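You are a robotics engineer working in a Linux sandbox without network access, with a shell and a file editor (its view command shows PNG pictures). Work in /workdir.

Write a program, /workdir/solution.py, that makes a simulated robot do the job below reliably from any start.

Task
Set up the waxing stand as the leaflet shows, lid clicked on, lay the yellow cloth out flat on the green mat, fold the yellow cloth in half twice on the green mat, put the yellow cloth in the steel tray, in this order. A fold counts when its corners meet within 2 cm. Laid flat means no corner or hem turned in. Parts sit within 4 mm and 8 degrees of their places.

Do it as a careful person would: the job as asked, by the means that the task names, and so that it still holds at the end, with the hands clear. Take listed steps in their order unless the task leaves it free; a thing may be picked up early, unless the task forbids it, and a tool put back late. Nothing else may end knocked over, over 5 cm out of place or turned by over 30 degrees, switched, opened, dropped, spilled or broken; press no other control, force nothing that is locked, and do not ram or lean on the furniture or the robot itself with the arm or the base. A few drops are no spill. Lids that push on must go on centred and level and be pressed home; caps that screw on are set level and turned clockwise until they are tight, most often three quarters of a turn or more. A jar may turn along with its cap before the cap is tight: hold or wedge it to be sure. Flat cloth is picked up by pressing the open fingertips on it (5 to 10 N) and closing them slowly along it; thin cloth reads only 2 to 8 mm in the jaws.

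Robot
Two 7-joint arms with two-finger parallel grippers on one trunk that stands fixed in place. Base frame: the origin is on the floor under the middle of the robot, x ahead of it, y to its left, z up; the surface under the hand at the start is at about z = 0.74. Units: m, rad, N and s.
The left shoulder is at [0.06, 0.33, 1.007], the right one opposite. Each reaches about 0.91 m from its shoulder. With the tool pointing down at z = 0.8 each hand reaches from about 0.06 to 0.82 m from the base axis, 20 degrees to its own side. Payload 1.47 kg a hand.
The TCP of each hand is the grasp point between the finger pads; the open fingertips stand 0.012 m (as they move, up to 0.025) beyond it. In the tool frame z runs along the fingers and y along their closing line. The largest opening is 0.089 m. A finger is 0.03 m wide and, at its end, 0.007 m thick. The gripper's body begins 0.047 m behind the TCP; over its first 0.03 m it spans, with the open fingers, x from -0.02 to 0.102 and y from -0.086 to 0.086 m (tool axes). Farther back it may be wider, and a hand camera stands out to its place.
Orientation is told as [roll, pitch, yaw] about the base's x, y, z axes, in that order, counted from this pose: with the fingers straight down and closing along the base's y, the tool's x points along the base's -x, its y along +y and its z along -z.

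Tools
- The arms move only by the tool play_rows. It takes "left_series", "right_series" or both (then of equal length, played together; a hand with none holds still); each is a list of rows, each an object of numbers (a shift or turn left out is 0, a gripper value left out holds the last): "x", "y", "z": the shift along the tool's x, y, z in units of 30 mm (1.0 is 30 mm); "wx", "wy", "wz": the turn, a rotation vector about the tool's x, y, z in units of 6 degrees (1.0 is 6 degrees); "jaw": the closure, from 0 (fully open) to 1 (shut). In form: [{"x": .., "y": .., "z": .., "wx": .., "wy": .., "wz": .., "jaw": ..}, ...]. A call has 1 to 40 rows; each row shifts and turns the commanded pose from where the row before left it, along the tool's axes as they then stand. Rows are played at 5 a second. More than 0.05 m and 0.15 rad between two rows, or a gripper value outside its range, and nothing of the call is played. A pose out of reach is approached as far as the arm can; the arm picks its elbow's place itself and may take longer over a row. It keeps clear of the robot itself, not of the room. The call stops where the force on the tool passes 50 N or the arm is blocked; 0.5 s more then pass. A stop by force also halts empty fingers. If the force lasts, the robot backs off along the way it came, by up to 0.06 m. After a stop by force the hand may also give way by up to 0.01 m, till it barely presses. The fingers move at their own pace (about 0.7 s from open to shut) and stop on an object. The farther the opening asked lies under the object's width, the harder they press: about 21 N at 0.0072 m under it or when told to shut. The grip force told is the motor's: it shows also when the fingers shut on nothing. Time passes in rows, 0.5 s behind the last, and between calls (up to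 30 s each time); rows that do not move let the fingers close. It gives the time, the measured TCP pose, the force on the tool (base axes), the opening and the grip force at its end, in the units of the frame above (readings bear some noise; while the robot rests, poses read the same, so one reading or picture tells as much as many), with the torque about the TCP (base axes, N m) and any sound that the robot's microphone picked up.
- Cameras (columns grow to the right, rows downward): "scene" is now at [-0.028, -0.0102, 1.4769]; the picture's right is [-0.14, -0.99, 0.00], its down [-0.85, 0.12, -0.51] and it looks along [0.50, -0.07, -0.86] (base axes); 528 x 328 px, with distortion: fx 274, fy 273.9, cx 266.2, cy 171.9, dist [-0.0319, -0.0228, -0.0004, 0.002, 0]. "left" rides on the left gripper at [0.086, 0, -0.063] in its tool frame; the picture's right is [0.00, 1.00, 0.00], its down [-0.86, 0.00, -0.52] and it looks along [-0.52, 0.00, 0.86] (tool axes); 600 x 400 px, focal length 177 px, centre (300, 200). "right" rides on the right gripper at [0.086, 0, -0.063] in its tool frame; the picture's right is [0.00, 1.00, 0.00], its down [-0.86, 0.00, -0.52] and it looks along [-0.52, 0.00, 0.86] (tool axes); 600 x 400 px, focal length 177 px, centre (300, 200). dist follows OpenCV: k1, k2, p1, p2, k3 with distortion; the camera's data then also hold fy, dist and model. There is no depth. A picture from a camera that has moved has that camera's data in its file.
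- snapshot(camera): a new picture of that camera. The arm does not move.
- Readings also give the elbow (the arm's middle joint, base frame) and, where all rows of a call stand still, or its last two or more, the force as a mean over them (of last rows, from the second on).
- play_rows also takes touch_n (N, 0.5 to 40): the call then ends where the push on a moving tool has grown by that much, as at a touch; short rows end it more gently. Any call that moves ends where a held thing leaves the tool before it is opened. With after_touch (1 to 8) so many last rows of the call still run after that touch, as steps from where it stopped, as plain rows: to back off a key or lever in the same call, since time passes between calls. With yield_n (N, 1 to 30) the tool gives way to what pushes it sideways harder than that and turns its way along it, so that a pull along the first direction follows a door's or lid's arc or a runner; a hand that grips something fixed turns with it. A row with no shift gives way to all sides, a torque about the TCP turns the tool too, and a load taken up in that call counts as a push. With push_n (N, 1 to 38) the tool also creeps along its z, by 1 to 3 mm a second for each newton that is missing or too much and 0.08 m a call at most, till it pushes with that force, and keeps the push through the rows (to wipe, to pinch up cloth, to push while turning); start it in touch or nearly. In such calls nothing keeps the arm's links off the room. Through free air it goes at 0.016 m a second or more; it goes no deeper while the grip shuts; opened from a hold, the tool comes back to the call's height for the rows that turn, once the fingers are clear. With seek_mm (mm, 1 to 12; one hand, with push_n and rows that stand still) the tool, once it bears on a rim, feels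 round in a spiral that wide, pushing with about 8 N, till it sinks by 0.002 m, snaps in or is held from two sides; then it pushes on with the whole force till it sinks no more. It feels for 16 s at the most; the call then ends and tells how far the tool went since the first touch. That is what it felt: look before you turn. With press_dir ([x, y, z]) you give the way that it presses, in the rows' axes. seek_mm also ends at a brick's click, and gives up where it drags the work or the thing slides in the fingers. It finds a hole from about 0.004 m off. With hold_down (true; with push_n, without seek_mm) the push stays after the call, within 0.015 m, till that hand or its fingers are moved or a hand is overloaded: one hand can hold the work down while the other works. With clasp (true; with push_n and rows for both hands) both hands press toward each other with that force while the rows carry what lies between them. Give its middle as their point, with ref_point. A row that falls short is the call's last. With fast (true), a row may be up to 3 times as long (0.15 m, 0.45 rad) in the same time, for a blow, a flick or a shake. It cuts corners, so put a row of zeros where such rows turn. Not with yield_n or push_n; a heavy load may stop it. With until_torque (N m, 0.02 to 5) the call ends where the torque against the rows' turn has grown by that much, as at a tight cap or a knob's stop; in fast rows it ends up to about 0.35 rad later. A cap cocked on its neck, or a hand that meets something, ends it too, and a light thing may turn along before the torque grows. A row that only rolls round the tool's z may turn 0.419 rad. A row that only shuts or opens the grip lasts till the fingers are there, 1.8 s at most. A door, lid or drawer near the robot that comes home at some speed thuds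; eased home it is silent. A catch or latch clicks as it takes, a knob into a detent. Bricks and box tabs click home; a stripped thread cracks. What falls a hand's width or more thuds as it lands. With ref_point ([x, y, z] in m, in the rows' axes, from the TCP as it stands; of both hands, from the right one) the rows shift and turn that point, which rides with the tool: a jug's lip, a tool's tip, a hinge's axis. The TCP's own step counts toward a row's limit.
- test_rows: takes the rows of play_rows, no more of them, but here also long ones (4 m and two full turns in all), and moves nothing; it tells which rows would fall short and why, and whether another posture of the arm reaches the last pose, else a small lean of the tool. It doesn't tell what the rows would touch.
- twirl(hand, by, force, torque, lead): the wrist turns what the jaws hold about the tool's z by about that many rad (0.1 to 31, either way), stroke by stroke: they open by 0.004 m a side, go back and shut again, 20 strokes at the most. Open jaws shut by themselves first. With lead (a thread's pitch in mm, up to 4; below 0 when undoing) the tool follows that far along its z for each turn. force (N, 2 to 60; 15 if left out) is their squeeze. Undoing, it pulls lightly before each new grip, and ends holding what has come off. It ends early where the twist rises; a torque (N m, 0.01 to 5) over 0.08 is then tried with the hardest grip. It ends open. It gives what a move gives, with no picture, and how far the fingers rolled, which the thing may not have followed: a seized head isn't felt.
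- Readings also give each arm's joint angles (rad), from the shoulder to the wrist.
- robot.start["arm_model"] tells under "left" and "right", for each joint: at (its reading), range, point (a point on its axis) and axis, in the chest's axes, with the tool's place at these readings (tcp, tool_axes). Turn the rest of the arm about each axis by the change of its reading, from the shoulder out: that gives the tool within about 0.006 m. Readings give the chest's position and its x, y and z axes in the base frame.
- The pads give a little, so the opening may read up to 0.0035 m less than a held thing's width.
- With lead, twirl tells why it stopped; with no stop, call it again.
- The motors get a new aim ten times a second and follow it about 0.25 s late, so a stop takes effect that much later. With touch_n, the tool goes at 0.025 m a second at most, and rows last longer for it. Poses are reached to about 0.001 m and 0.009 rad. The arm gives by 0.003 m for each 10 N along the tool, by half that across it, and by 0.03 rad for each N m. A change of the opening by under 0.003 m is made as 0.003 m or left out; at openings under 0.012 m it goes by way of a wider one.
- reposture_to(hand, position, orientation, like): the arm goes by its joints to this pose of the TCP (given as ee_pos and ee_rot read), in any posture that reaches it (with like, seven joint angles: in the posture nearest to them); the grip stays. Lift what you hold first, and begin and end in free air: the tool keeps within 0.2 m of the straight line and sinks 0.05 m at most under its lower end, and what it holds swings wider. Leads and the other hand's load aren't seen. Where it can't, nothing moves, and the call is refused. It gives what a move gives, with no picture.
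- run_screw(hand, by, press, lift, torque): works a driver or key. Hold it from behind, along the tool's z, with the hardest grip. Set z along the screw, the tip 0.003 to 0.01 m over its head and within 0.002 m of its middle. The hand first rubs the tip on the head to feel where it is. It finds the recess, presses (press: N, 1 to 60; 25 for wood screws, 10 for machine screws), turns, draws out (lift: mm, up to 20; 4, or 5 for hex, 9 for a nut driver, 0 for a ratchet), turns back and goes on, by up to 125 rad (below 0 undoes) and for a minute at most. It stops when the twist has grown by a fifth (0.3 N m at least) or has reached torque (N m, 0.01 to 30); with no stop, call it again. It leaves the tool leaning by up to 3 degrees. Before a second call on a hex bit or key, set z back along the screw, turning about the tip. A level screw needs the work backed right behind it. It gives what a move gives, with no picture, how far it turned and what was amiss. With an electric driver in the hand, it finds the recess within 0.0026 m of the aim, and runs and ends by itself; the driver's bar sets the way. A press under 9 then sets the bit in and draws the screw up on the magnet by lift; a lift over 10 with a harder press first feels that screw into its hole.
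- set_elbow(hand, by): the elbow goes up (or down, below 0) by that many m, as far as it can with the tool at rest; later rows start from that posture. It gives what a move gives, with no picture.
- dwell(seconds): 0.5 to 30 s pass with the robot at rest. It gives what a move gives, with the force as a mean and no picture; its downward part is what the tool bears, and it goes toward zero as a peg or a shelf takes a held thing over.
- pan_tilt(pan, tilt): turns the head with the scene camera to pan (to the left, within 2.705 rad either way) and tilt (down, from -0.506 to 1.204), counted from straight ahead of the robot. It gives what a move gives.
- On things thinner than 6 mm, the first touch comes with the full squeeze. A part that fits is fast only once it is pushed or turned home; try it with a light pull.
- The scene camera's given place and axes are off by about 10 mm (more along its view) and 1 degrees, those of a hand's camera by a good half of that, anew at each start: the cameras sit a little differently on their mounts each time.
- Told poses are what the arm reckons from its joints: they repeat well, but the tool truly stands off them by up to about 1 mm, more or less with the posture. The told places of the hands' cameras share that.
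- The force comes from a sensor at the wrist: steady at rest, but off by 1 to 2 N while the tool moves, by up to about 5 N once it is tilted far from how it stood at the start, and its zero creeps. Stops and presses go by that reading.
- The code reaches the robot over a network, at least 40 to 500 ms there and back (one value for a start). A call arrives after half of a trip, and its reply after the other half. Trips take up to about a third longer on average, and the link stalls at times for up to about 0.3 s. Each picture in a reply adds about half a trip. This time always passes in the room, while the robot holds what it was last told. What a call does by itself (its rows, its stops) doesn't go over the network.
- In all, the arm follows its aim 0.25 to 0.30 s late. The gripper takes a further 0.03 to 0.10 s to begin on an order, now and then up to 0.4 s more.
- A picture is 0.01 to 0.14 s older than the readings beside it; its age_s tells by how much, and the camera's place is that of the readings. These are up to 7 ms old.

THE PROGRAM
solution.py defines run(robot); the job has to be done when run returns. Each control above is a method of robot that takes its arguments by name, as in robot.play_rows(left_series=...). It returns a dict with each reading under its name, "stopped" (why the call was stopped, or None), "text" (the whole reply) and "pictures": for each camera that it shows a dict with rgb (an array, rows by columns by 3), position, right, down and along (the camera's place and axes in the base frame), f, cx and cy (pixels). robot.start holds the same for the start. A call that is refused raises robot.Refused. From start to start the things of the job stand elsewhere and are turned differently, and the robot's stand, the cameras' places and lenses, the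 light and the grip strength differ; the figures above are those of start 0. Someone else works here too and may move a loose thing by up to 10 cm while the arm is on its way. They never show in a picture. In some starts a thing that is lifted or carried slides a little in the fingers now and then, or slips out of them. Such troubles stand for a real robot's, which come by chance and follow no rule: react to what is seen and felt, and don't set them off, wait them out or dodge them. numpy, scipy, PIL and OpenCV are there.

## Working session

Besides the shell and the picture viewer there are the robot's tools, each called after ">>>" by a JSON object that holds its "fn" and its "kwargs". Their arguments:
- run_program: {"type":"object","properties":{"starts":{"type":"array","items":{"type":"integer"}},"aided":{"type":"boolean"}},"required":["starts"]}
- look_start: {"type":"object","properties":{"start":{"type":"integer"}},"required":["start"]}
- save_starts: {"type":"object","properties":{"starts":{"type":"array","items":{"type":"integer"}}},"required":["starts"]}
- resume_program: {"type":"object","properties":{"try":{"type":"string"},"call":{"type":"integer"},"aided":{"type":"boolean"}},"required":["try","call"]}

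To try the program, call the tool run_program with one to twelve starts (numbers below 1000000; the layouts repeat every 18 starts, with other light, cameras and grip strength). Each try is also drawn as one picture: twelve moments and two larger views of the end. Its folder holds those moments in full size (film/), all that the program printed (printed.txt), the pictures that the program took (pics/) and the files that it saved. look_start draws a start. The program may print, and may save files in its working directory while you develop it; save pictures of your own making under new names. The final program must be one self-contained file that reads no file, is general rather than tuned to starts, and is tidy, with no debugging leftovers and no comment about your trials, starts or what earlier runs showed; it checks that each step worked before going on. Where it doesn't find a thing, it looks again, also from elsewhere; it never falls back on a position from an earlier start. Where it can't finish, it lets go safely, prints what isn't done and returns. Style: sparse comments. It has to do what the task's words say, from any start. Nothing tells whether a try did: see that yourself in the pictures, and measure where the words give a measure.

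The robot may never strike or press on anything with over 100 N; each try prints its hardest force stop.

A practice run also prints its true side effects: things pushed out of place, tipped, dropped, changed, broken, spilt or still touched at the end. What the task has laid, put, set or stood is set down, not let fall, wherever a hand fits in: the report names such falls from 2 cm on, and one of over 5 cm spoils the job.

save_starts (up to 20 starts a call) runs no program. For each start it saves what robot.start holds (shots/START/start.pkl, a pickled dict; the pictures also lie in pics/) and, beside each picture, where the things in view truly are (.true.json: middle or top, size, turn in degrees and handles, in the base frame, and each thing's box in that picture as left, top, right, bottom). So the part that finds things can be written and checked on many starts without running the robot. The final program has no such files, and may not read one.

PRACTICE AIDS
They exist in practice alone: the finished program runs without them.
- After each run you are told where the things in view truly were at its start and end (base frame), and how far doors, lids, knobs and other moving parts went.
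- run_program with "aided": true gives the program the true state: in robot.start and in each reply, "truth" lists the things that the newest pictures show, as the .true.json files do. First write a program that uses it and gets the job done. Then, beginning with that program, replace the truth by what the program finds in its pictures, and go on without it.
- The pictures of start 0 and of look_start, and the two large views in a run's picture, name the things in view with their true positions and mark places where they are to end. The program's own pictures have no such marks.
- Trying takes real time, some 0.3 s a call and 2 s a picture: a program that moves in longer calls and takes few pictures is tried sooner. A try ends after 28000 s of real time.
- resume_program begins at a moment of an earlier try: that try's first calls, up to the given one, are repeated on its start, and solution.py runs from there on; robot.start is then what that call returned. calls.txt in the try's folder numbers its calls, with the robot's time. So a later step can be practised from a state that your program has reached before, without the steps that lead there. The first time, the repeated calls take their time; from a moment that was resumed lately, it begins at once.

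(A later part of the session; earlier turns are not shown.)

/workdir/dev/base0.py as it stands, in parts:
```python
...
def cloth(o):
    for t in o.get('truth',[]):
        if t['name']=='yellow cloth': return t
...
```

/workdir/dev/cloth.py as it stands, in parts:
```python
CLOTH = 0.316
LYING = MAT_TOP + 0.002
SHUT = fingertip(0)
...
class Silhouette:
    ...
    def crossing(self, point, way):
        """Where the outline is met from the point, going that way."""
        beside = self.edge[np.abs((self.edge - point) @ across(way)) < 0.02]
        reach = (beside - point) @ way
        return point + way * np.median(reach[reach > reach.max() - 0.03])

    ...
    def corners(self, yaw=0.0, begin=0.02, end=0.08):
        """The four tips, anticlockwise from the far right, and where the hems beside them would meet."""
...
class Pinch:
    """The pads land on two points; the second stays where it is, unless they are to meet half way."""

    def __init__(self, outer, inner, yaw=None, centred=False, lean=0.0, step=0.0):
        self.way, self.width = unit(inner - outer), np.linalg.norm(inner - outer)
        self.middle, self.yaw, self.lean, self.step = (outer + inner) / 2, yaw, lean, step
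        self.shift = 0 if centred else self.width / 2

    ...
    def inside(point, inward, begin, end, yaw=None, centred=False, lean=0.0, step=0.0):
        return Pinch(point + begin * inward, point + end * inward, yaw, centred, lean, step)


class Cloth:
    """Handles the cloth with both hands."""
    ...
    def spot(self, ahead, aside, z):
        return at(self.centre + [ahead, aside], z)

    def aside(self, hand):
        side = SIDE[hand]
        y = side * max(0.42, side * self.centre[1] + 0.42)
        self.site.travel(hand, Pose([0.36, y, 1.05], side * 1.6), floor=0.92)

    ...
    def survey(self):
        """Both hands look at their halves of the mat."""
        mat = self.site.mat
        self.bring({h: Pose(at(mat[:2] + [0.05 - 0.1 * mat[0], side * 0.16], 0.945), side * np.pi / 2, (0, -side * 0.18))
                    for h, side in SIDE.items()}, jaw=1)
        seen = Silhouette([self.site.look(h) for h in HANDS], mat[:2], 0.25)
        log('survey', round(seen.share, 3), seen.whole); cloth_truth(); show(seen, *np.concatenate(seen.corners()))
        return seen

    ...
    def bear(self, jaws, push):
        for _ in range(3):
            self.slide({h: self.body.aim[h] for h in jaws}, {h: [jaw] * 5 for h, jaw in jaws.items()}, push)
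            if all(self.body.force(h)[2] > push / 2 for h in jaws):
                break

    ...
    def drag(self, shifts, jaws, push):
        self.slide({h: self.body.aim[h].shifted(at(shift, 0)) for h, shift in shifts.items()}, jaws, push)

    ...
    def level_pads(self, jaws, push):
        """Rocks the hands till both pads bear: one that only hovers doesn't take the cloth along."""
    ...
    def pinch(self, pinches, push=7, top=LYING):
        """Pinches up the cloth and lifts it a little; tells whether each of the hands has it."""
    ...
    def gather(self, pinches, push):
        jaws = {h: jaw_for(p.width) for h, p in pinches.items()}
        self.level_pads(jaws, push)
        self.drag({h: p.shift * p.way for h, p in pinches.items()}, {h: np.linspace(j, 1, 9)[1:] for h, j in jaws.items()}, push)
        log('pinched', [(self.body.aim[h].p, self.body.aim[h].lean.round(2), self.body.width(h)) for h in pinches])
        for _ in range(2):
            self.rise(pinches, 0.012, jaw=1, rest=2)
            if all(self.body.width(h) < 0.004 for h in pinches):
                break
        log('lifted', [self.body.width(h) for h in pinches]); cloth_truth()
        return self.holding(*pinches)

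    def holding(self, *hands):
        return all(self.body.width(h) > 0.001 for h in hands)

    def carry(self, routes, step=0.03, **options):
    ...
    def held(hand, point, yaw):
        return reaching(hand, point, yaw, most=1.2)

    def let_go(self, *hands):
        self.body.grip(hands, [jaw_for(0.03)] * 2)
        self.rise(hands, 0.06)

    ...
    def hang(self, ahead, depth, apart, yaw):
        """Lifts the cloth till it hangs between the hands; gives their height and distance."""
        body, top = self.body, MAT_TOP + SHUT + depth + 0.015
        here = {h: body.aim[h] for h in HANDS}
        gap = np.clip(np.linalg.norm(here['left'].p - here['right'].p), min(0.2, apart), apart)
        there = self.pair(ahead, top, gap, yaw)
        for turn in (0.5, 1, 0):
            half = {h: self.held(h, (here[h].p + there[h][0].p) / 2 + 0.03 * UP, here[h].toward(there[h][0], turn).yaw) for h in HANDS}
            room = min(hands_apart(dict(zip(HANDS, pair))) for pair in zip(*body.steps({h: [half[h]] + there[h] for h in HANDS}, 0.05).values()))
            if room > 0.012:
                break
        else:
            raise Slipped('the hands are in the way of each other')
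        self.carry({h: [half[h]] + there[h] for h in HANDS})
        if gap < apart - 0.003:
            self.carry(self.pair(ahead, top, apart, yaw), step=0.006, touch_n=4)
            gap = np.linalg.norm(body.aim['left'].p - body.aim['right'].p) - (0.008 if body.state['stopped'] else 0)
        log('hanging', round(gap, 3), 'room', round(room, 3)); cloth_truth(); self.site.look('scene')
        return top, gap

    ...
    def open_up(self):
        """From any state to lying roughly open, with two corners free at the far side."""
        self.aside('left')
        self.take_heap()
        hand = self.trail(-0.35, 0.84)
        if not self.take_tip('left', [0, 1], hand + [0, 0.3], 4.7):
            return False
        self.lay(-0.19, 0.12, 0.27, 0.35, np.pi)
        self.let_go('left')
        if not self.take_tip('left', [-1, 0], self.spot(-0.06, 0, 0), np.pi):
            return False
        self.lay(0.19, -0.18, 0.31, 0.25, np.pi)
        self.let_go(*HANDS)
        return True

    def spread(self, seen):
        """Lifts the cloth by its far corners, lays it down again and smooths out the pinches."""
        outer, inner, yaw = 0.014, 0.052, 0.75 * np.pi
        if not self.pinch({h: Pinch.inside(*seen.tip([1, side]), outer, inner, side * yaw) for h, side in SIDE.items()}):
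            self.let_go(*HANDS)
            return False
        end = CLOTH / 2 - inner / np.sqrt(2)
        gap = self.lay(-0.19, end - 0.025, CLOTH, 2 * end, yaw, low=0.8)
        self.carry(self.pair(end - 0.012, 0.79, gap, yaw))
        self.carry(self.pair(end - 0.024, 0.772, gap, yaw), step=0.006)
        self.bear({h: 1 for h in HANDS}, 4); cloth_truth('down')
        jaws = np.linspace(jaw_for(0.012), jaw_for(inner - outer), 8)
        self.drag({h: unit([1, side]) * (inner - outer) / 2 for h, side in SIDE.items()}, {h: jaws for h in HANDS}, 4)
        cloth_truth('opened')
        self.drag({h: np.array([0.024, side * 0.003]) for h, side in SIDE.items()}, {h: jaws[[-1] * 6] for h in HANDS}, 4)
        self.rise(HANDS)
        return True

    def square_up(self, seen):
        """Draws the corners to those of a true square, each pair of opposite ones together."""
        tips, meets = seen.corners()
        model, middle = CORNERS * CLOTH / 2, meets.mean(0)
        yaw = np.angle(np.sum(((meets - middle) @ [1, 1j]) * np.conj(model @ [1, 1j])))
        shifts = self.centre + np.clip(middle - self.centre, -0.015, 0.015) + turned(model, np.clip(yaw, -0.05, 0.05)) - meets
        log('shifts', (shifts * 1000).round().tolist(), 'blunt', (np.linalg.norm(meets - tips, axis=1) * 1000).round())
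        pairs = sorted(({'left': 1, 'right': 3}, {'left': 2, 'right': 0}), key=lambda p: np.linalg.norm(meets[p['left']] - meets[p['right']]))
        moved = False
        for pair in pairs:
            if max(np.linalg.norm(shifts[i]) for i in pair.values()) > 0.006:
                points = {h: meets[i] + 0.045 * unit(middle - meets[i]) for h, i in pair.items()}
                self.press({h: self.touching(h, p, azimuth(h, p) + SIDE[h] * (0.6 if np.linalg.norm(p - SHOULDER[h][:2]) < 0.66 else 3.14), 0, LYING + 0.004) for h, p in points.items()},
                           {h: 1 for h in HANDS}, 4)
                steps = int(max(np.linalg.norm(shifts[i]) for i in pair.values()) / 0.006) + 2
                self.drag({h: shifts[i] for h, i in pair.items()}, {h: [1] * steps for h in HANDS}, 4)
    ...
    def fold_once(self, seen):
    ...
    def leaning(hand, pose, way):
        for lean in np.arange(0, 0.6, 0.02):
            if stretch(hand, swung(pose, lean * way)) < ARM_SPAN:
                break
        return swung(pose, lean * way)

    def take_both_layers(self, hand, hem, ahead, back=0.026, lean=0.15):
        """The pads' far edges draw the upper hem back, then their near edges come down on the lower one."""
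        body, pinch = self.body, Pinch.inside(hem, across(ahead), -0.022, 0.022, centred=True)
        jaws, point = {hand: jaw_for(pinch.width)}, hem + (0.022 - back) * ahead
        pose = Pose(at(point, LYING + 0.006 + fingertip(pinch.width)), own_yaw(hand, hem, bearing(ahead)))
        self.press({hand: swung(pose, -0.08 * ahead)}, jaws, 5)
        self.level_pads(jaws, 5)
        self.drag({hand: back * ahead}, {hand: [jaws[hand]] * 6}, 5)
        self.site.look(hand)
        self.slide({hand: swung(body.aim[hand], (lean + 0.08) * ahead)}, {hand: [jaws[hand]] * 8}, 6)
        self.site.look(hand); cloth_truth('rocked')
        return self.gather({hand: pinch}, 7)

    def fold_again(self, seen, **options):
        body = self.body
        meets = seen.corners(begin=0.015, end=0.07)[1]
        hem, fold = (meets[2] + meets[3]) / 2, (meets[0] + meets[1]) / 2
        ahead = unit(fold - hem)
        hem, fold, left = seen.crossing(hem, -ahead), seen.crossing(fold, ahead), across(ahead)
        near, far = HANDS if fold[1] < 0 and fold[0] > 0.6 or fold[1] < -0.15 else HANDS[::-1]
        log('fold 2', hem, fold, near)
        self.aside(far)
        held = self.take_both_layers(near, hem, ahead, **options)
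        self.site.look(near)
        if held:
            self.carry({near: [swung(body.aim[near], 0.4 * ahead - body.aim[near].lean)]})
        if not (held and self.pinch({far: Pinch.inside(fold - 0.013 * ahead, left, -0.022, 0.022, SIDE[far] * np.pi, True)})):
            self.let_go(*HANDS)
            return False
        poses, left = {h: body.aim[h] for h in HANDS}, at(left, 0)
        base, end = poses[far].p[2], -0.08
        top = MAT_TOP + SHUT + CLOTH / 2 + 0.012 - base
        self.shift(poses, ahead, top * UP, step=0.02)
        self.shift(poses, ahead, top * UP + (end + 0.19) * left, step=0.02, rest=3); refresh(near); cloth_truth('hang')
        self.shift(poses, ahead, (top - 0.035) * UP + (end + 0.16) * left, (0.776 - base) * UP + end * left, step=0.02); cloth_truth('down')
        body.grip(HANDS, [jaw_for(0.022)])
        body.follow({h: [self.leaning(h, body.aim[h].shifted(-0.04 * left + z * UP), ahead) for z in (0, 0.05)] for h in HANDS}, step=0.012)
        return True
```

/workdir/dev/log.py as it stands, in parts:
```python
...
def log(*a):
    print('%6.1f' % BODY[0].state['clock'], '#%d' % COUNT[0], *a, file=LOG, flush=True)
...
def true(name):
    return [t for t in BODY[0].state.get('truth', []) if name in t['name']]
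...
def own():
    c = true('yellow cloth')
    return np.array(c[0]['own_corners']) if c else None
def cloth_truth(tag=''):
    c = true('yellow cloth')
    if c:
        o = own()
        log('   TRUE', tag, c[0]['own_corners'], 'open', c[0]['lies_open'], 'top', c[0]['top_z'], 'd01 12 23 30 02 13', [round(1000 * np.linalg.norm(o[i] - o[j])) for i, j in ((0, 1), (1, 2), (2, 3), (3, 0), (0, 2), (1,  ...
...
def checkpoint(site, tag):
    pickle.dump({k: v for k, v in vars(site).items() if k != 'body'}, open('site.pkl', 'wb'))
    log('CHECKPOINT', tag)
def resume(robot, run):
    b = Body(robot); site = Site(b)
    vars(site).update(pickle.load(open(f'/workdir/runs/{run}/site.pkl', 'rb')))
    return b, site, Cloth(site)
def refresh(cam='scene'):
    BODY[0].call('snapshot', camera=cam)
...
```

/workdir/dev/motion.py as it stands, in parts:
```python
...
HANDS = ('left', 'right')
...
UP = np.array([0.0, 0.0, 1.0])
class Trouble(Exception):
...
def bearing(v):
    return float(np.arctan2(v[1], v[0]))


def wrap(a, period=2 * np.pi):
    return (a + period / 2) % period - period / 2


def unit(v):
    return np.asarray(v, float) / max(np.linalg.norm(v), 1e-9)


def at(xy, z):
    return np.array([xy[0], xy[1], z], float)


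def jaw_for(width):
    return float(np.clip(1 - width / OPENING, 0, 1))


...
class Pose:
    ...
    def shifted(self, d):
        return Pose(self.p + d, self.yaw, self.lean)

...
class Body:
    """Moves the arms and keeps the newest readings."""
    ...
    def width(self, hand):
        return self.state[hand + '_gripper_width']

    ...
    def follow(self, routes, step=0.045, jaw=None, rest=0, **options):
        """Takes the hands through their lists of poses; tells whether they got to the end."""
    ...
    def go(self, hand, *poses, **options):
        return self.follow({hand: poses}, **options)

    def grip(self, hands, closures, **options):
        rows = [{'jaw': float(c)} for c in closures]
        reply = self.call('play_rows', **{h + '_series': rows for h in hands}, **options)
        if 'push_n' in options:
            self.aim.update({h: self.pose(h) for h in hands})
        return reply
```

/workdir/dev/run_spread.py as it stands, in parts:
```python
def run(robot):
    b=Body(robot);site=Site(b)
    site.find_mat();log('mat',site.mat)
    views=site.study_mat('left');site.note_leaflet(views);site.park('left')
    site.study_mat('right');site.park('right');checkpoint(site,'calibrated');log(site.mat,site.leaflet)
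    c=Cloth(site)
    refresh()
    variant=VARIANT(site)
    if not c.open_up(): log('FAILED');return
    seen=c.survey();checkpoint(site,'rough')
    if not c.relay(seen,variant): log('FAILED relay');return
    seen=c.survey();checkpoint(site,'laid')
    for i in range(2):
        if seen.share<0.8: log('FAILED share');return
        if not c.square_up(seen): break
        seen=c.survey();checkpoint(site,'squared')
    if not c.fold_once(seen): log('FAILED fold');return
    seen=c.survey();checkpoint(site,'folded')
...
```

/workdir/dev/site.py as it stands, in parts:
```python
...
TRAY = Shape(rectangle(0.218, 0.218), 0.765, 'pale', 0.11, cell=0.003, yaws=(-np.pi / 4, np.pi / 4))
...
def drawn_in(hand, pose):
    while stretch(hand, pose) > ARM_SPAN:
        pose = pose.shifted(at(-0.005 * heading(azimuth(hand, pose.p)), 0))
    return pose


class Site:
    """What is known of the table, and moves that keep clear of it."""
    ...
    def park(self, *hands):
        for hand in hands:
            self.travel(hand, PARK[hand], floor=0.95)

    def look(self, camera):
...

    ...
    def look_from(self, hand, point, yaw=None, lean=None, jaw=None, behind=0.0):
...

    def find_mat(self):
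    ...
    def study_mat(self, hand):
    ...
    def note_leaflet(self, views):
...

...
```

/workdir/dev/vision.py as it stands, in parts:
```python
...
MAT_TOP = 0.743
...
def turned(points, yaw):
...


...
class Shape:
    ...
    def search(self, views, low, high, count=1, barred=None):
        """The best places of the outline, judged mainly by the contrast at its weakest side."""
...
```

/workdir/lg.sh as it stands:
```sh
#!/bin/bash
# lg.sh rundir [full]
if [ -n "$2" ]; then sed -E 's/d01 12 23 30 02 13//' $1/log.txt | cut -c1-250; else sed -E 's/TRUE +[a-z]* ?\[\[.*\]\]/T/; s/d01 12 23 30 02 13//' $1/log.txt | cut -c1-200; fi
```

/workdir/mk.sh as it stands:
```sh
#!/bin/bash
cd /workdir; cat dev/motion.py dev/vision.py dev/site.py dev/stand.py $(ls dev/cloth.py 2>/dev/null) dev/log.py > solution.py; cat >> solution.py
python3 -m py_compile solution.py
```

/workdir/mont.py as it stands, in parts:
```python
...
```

View /workdir/v/a.png

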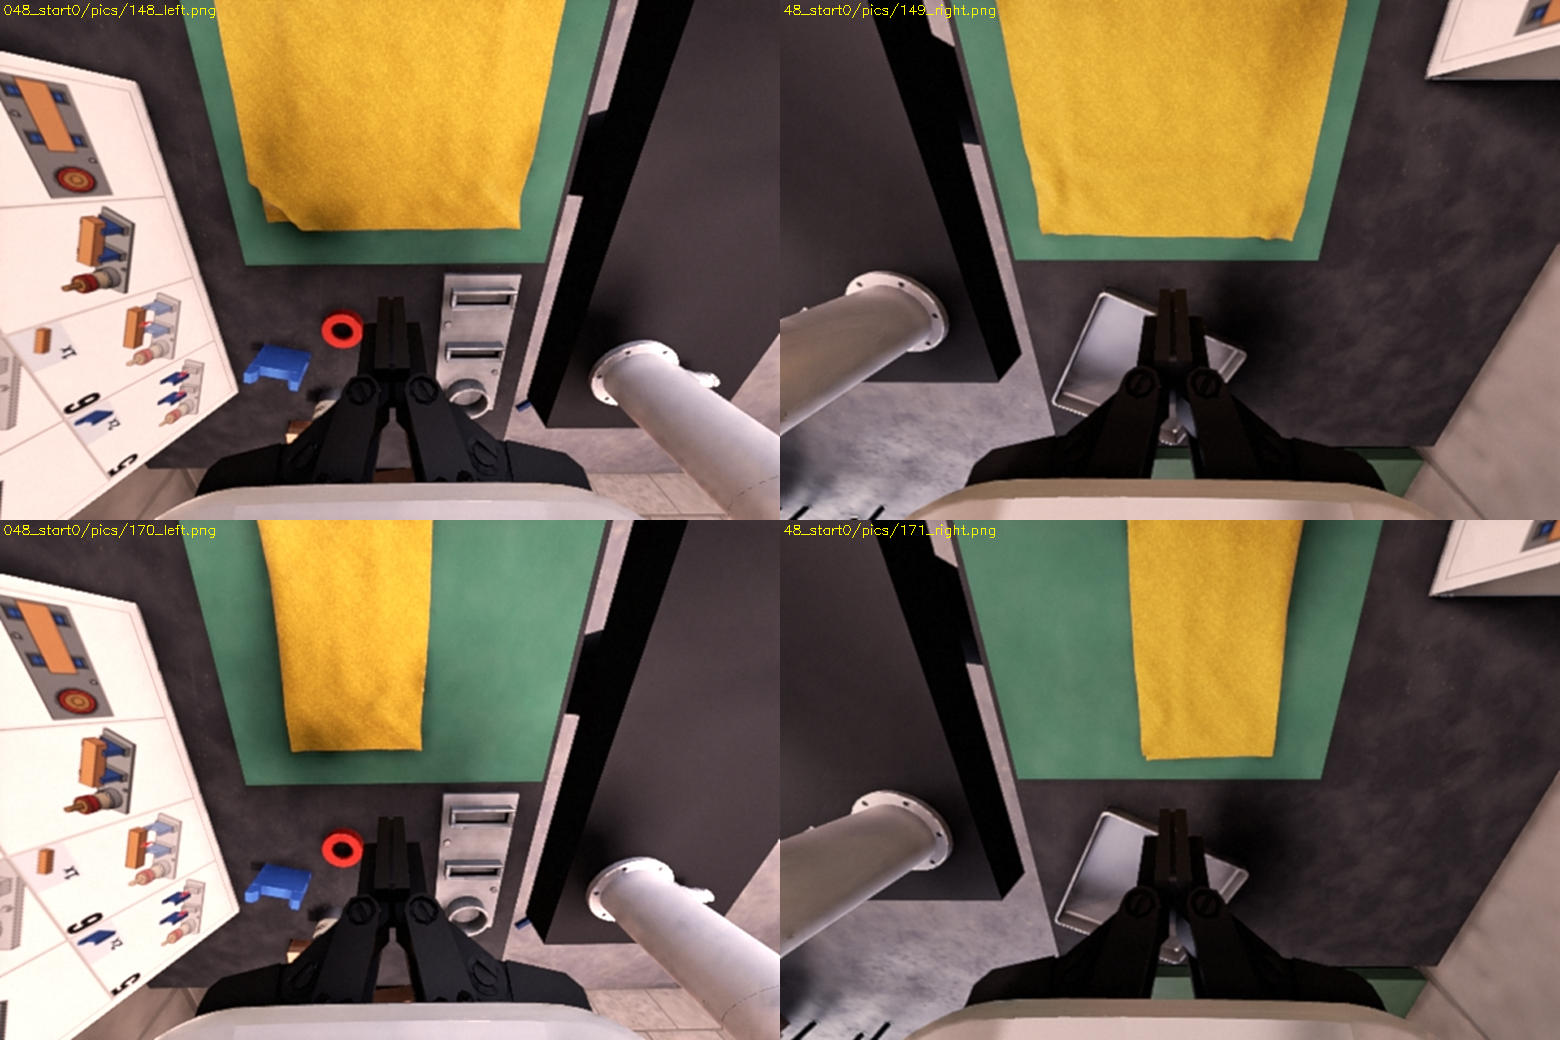

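```bash
cd /workdir; python3 - <<'E'
s=open('dev/cloth.py').read()
s=s.replace('''        body.grip(HANDS, [jaw_for(0.022)])
        body.follow({h: [self.leaning(h, body.aim[h].shifted(-0.04 * left + z * UP), ahead) for z in (0, 0.05)] for h in HANDS}, step=0.012)
        return True
''','''        self.let_go(*HANDS)
        return True

    def find_tray(self):
        site, near = self.site, self.tray[:2]
        for height, within in ((1.06, 0.13), (1.14, 0.25)):
            view = site.look_from('right', at(near, height), jaw=1, behind=0.06)
            for self.tray in TRAY.search([view], near - within, near + within):
                log('tray', self.tray, TRAY.last, true('steel tray')[0]['centre'], true('steel tray')[0]['yaw'])
                return
        raise Trouble('the steel tray is not to be seen')

    def stow(self, seen, inner=0.032, step=0.004):
        """Takes the folded cloth by the middle of its last fold and lays it into the tray."""
        body, hand = self.body, 'right'
        meets = seen.corners(begin=0.015, end=0.07)[1]
        fold, hem = (meets[0] + meets[3]) / 2, (meets[1] + meets[2]) / 2
        inward = unit(hem - fold)
        fold, hem = seen.crossing(fold, -inward), seen.crossing(hem, inward)
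        log('stow', fold, hem)
        if not self.pinch({hand: Pinch.inside(fold, inward, -0.014, inner, -np.pi, step=step)}, top=LYING + 0.004):
            self.let_go(hand)
            return False
        here = body.aim[hand]
        turn = wrap(self.tray[2] - bearing(inward), np.pi / 2)
        way, depth = -turned(inward, turn), CLOTH / 2 - inner + 0.01
        end, top = depth - CLOTH / 4, MAT_TOP + SHUT + depth + 0.012
        self.carry({hand: [self.held(hand, at(here.p[:2] + 0.04 * k * inward, z), here.yaw) for k, z in ((0.7, top - 0.07), (1, top + 0.025))]}, step=0.02)
        refresh(hand); cloth_truth('hang')
        path = ((-0.2, top + 0.025), (-0.18, top), (-0.15, top - 0.03), (0, 0.78))
        self.carry({hand: [self.held(hand, at(self.tray[:2] + (end + s) * way, z), here.yaw + turn) for s, z in path]}, step=0.02)
        refresh(hand); cloth_truth('down')
        body.grip([hand], [jaw_for(0.03)])
        body.go(hand, *(drawn_in(hand, body.aim[hand].shifted(at(s * way, z))) for s, z in ((0.025, 0.008), (0.03, 0.07))), step=0.012)
        return True
''')
open('dev/cloth.py','w').write(s)
E
echo 0 > dev/variant
cat > dev/run_x.py <<'E'
@guarded
def run(robot):
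    b,site,c=resume(robot,'038_start0')
    c.tray=np.array([0.403,-0.431,0.0])
    c.let_go(*HANDS)
    seen=c.survey()
    c.aside('left'); c.find_tray()
    assert c.stow(seen)
    site.look_from('right',at(c.tray,1.0),jaw=1,behind=0.06); cloth_truth('end')
E
./mk.sh < dev/run_x.py; grep -n "" runs/054_start0/calls.txt | tail -9 | cut -c1-150
```

```text
165:165 314.9 s snapshot
166:166 316.2 s play_rows
167:167 319.1 s play_rows
168:168 321.0 s play_rows
169:169 323.5 s play_rows
170:170 327.8 s play_rows
171:171 332.2 s play_rows
172:172 332.4 s snapshot
173:173 332.6 s snapshot
```

>>> {"fn": "resume_program", "kwargs": {"try": "runs/054_start0", "call": 167, "aided": true}}

```text
start 0: the program ran to its end; ended at 375 s after 31 calls; force stops 0; side effects: none; picture: runs/056_start0/film.png
truly, at the start (base frame, m): wax pot middle [0.537, 0.386, 0.769], turned -16.0 degrees; felt dauber middle [0.383, 0.382, 0.777], turned -5.0 degrees; billet rest middle [0.43, 0.245, 0.767], turned 23.0 degrees; billet rest middle [0.6, 0.287, 0.767], turned -104.0 degrees; sample billet middle [0.55, 0.465, 0.752], turned 175.0 degrees; pot lid middle [0.51, 0.237, 0.748], turned -161.0 degrees; yellow cloth middle [0.429, -0.445, 0.763], its own corners [[0.423, -0.402, 0.745], [0.339, -0.497, 0.774], [0.42, -0.467, 0.774], [0.565, -0.412, 0.741]], 28% lying open; green mat top [0.435, -0.055, 0.743], turned -90.0 degrees; wax tray top [0.403, -0.431, 0.744], turned -117.0 degrees; steel tray middle [0.403, -0.431, 0.752], turned -117.0 degrees; leaflet middle [0.789, 0.153, 0.873], turned -90.0 degrees
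truly, at the end (base frame, m): wax pot middle [0.537, 0.386, 0.769], turned -16.0 degrees; felt dauber middle [0.383, 0.382, 0.777], turned -5.0 degrees; billet rest middle [0.43, 0.245, 0.767], turned 23.0 degrees; billet rest middle [0.6, 0.287, 0.767], turned -104.0 degrees; sample billet middle [0.55, 0.465, 0.752], turned 175.0 degrees; pot lid middle [0.51, 0.237, 0.748], turned -161.0 degrees; yellow cloth middle [0.404, -0.431, 0.749], its own corners [[0.356, -0.339, 0.758], [0.375, -0.329, 0.745], [0.369, -0.328, 0.745], [0.369, -0.342, 0.745]], 26% lying open; green mat top [0.435, -0.055, 0.743], turned -90.0 degrees; wax tray top [0.403, -0.431, 0.744], turned -117.0 degrees; steel tray middle [0.403, -0.431, 0.752], turned -117.0 degrees
```

```bash
cd /workdir; for r in 056; do ./lg.sh runs/${r}_start0 1  ; done; python3 mont.py v/a.png 3 0.85 $(ls runs/056_start0/pics/*.png | tail -6)
```

```text
 331.8 #6 survey 0.257 True
 331.8 #6    TRUE  [[0.413, -0.001, 0.753], [0.415, -0.002, 0.744], [0.41, -0.003, 0.744], [0.429, -0.008, 0.744]] open 0.25 top 0.766  [9, 5, 20, 20, 10, 15]
 338.1 #9 tray [ 0.399 -0.432 -0.474] 0.37681084573268897 [0.403, -0.431, 0.752] -117.0
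 338.1 #9 stow [ 0.4793 -0.1605] [ 0.4896 -0.002 ]
 346.7 #12   imbalance [0.4] [np.float64(7.3)]
 348.2 #13   imbalance [0.37] [np.float64(6.9)]
 349.7 #14   imbalance [0.36] [np.float64(6.9)]
 351.1 #15   imbalance [0.4] [np.float64(6.9)]
 352.6 #16   imbalance [0.44] [np.float64(6.8)]
 356.7 #18 pinched [(array([ 0.4816, -0.1305,  0.7699]), array([0.01, 0.05]), 0.0088)]
 358.0 #19 lifted [0.0027]
 358.0 #19    TRUE  [[0.413, -0.001, 0.753], [0.415, 0.0, 0.744], [0.41, -0.003, 0.744], [0.429, -0.008, 0.744]] open 0.23 top 0.774  [9, 6, 20, 20, 10, 16]
 361.1 #22    TRUE hang [[0.4, -0.079, 0.793], [0.417, -0.09, 0.774], [0.416, -0.106, 0.776], [0.429, -0.101, 0.783]] open 0.07 top 0.935  [28, 16, 16, 38, 36, 19]
 369.2 #27    TRUE down [[0.356, -0.339, 0.758], [0.375, -0.329, 0.745], [0.369, -0.328, 0.745], [0.369, -0.342, 0.745]] open 0.24 top 0.772  [25, 6, 14, 19, 21, 14]
 375.2 #31    TRUE end [[0.356, -0.339, 0.758], [0.375, -0.329, 0.745], [0.369, -0.328, 0.745], [0.369, -0.342, 0.745]] open 0.26 top 0.766  [25, 6, 14, 19, 21, 14]
```

View /workdir/v/a.png

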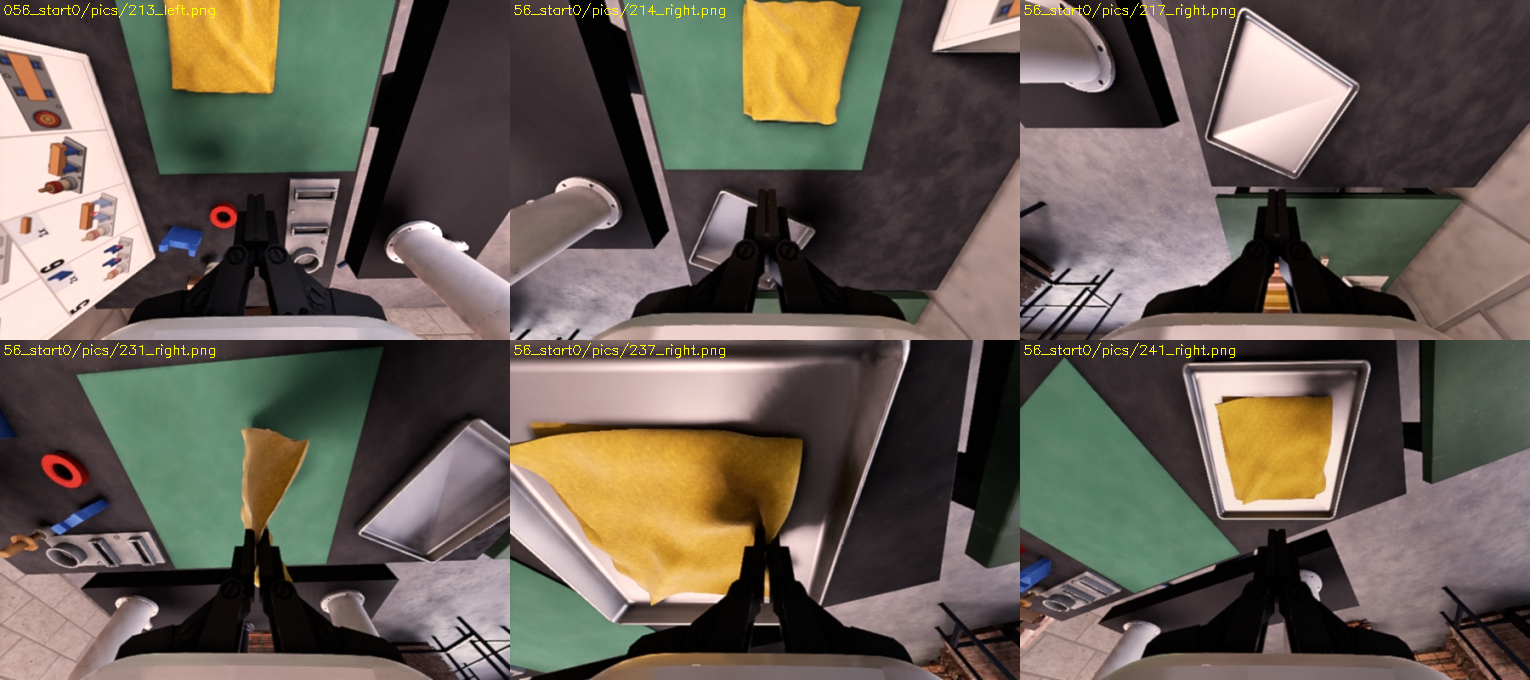

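```bash
cd /workdir; python3 - <<'E'
s=open('dev/cloth.py').read()
s=s.replace("cloth_truth(); self.site.look('scene')","cloth_truth()")
s=s.replace("        self.site.look(hand)\n        self.slide","        self.slide").replace("        self.site.look(hand); cloth_truth('rocked')\n","")
s=s.replace("centred=False, lean=0.0, step=0.0):\n        self.way","centred=False, lean=0.0, step=0.0):\n        self.way")
s=s.replace('''        self.level_pads(jaws, push)
        self.drag({h: p.shift''','''        if not any(p.step for p in pinches.values()):
            self.level_pads(jaws, push)
        self.drag({h: p.shift''')
s+='''
    def put_down(self):
        """Lays whatever the hands still hold onto the mat."""
        body = self.body
        hands = [h for h in HANDS if self.holding(h) and body.width(h) < 0.015]
        for hand in HANDS:
            if hand not in hands:
                self.aside(hand)
        if hands:
            middle = np.mean([body.aim[h].p for h in hands], 0)
            body.follow({h: [self.held(h, body.aim[h].p - middle + self.spot(0.05, 0, z), body.aim[h].yaw) for z in (max(middle[2], 0.9), 0.8)]
                         for h in hands}, step=0.03)
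            self.let_go(*hands)
'''
open('dev/cloth.py','w').write(s)
E
cat >> dev/log.py <<'E'
def stage(tag):
    c = true('yellow cloth')
    if c:
        o = own(); D = lambda i, j, n=3: round(1000 * np.linalg.norm((o[i] - o[j])[:n]))
        P = [(0, 1), (1, 2), (2, 3), (3, 0), (0, 2), (1, 3)]
        log('STAGE', tag, 'open', c[0]['lies_open'], [D(*p) for p in P], 'xy', [D(*p, 2) for p in P] if tag in ('fold1', 'fold2', 'tray') else '', 'z', ((o[:, 2] - 0.744) * 1000).round().astype(int).tolist())
E
cat > dev/run_cloth.py <<'E'
@guarded
def run(robot):
    b=Body(robot);site=Site(b)
    site.find_mat();log('mat',site.mat)
    views=site.study_mat('left');site.note_leaflet(views);site.park('left')
    site.study_mat('right');site.park('right');checkpoint(site,'calibrated');log(site.mat,site.leaflet)
    c=Cloth(site)
    for attempt in range(2):
        try:
            if not c.open_up():
                log('STAGE open_up failed'); c.put_down(); continue
            seen=c.survey();stage('rough')
            for i in range(2):
                if seen.share<0.5 or seen.share>0.95: break
                ok=c.spread(seen)
                seen=c.survey();stage('spread' if ok else 'spread missed')
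            if seen.share>0.93: break
        except Slipped as e:
            log('STAGE slipped',e); c.put_down()
    else: return
    for i in range(2):
        ok=c.fold_once(seen); seen=c.survey(); stage('fold1' if ok else 'fold1 missed')
        if ok: break
    for i in range(2):
        ok=c.fold_again(seen); seen=c.survey(); stage('fold2' if ok else 'fold2 missed')
        if ok: break
    c.aside('left'); c.find_tray()
    assert c.stow(seen)
    site.look_from('right',at(c.tray,1.0),jaw=1,behind=0.06); stage('tray')
E
./mk.sh < dev/run_cloth.py
cat > st.sh <<'E'
#!/bin/bash
cd /workdir; for d in $(ls -d runs/$1_start* | sort -V); do echo "== $d"; grep -E -A${2:-0} --no-group-separator 'STAGE|CRASH|Error|Trouble|Slipped' $d/log.txt | sed 's/STAGE //' | cut -c1-170; done
E
chmod +x st.sh
```

```text
(no output)
```

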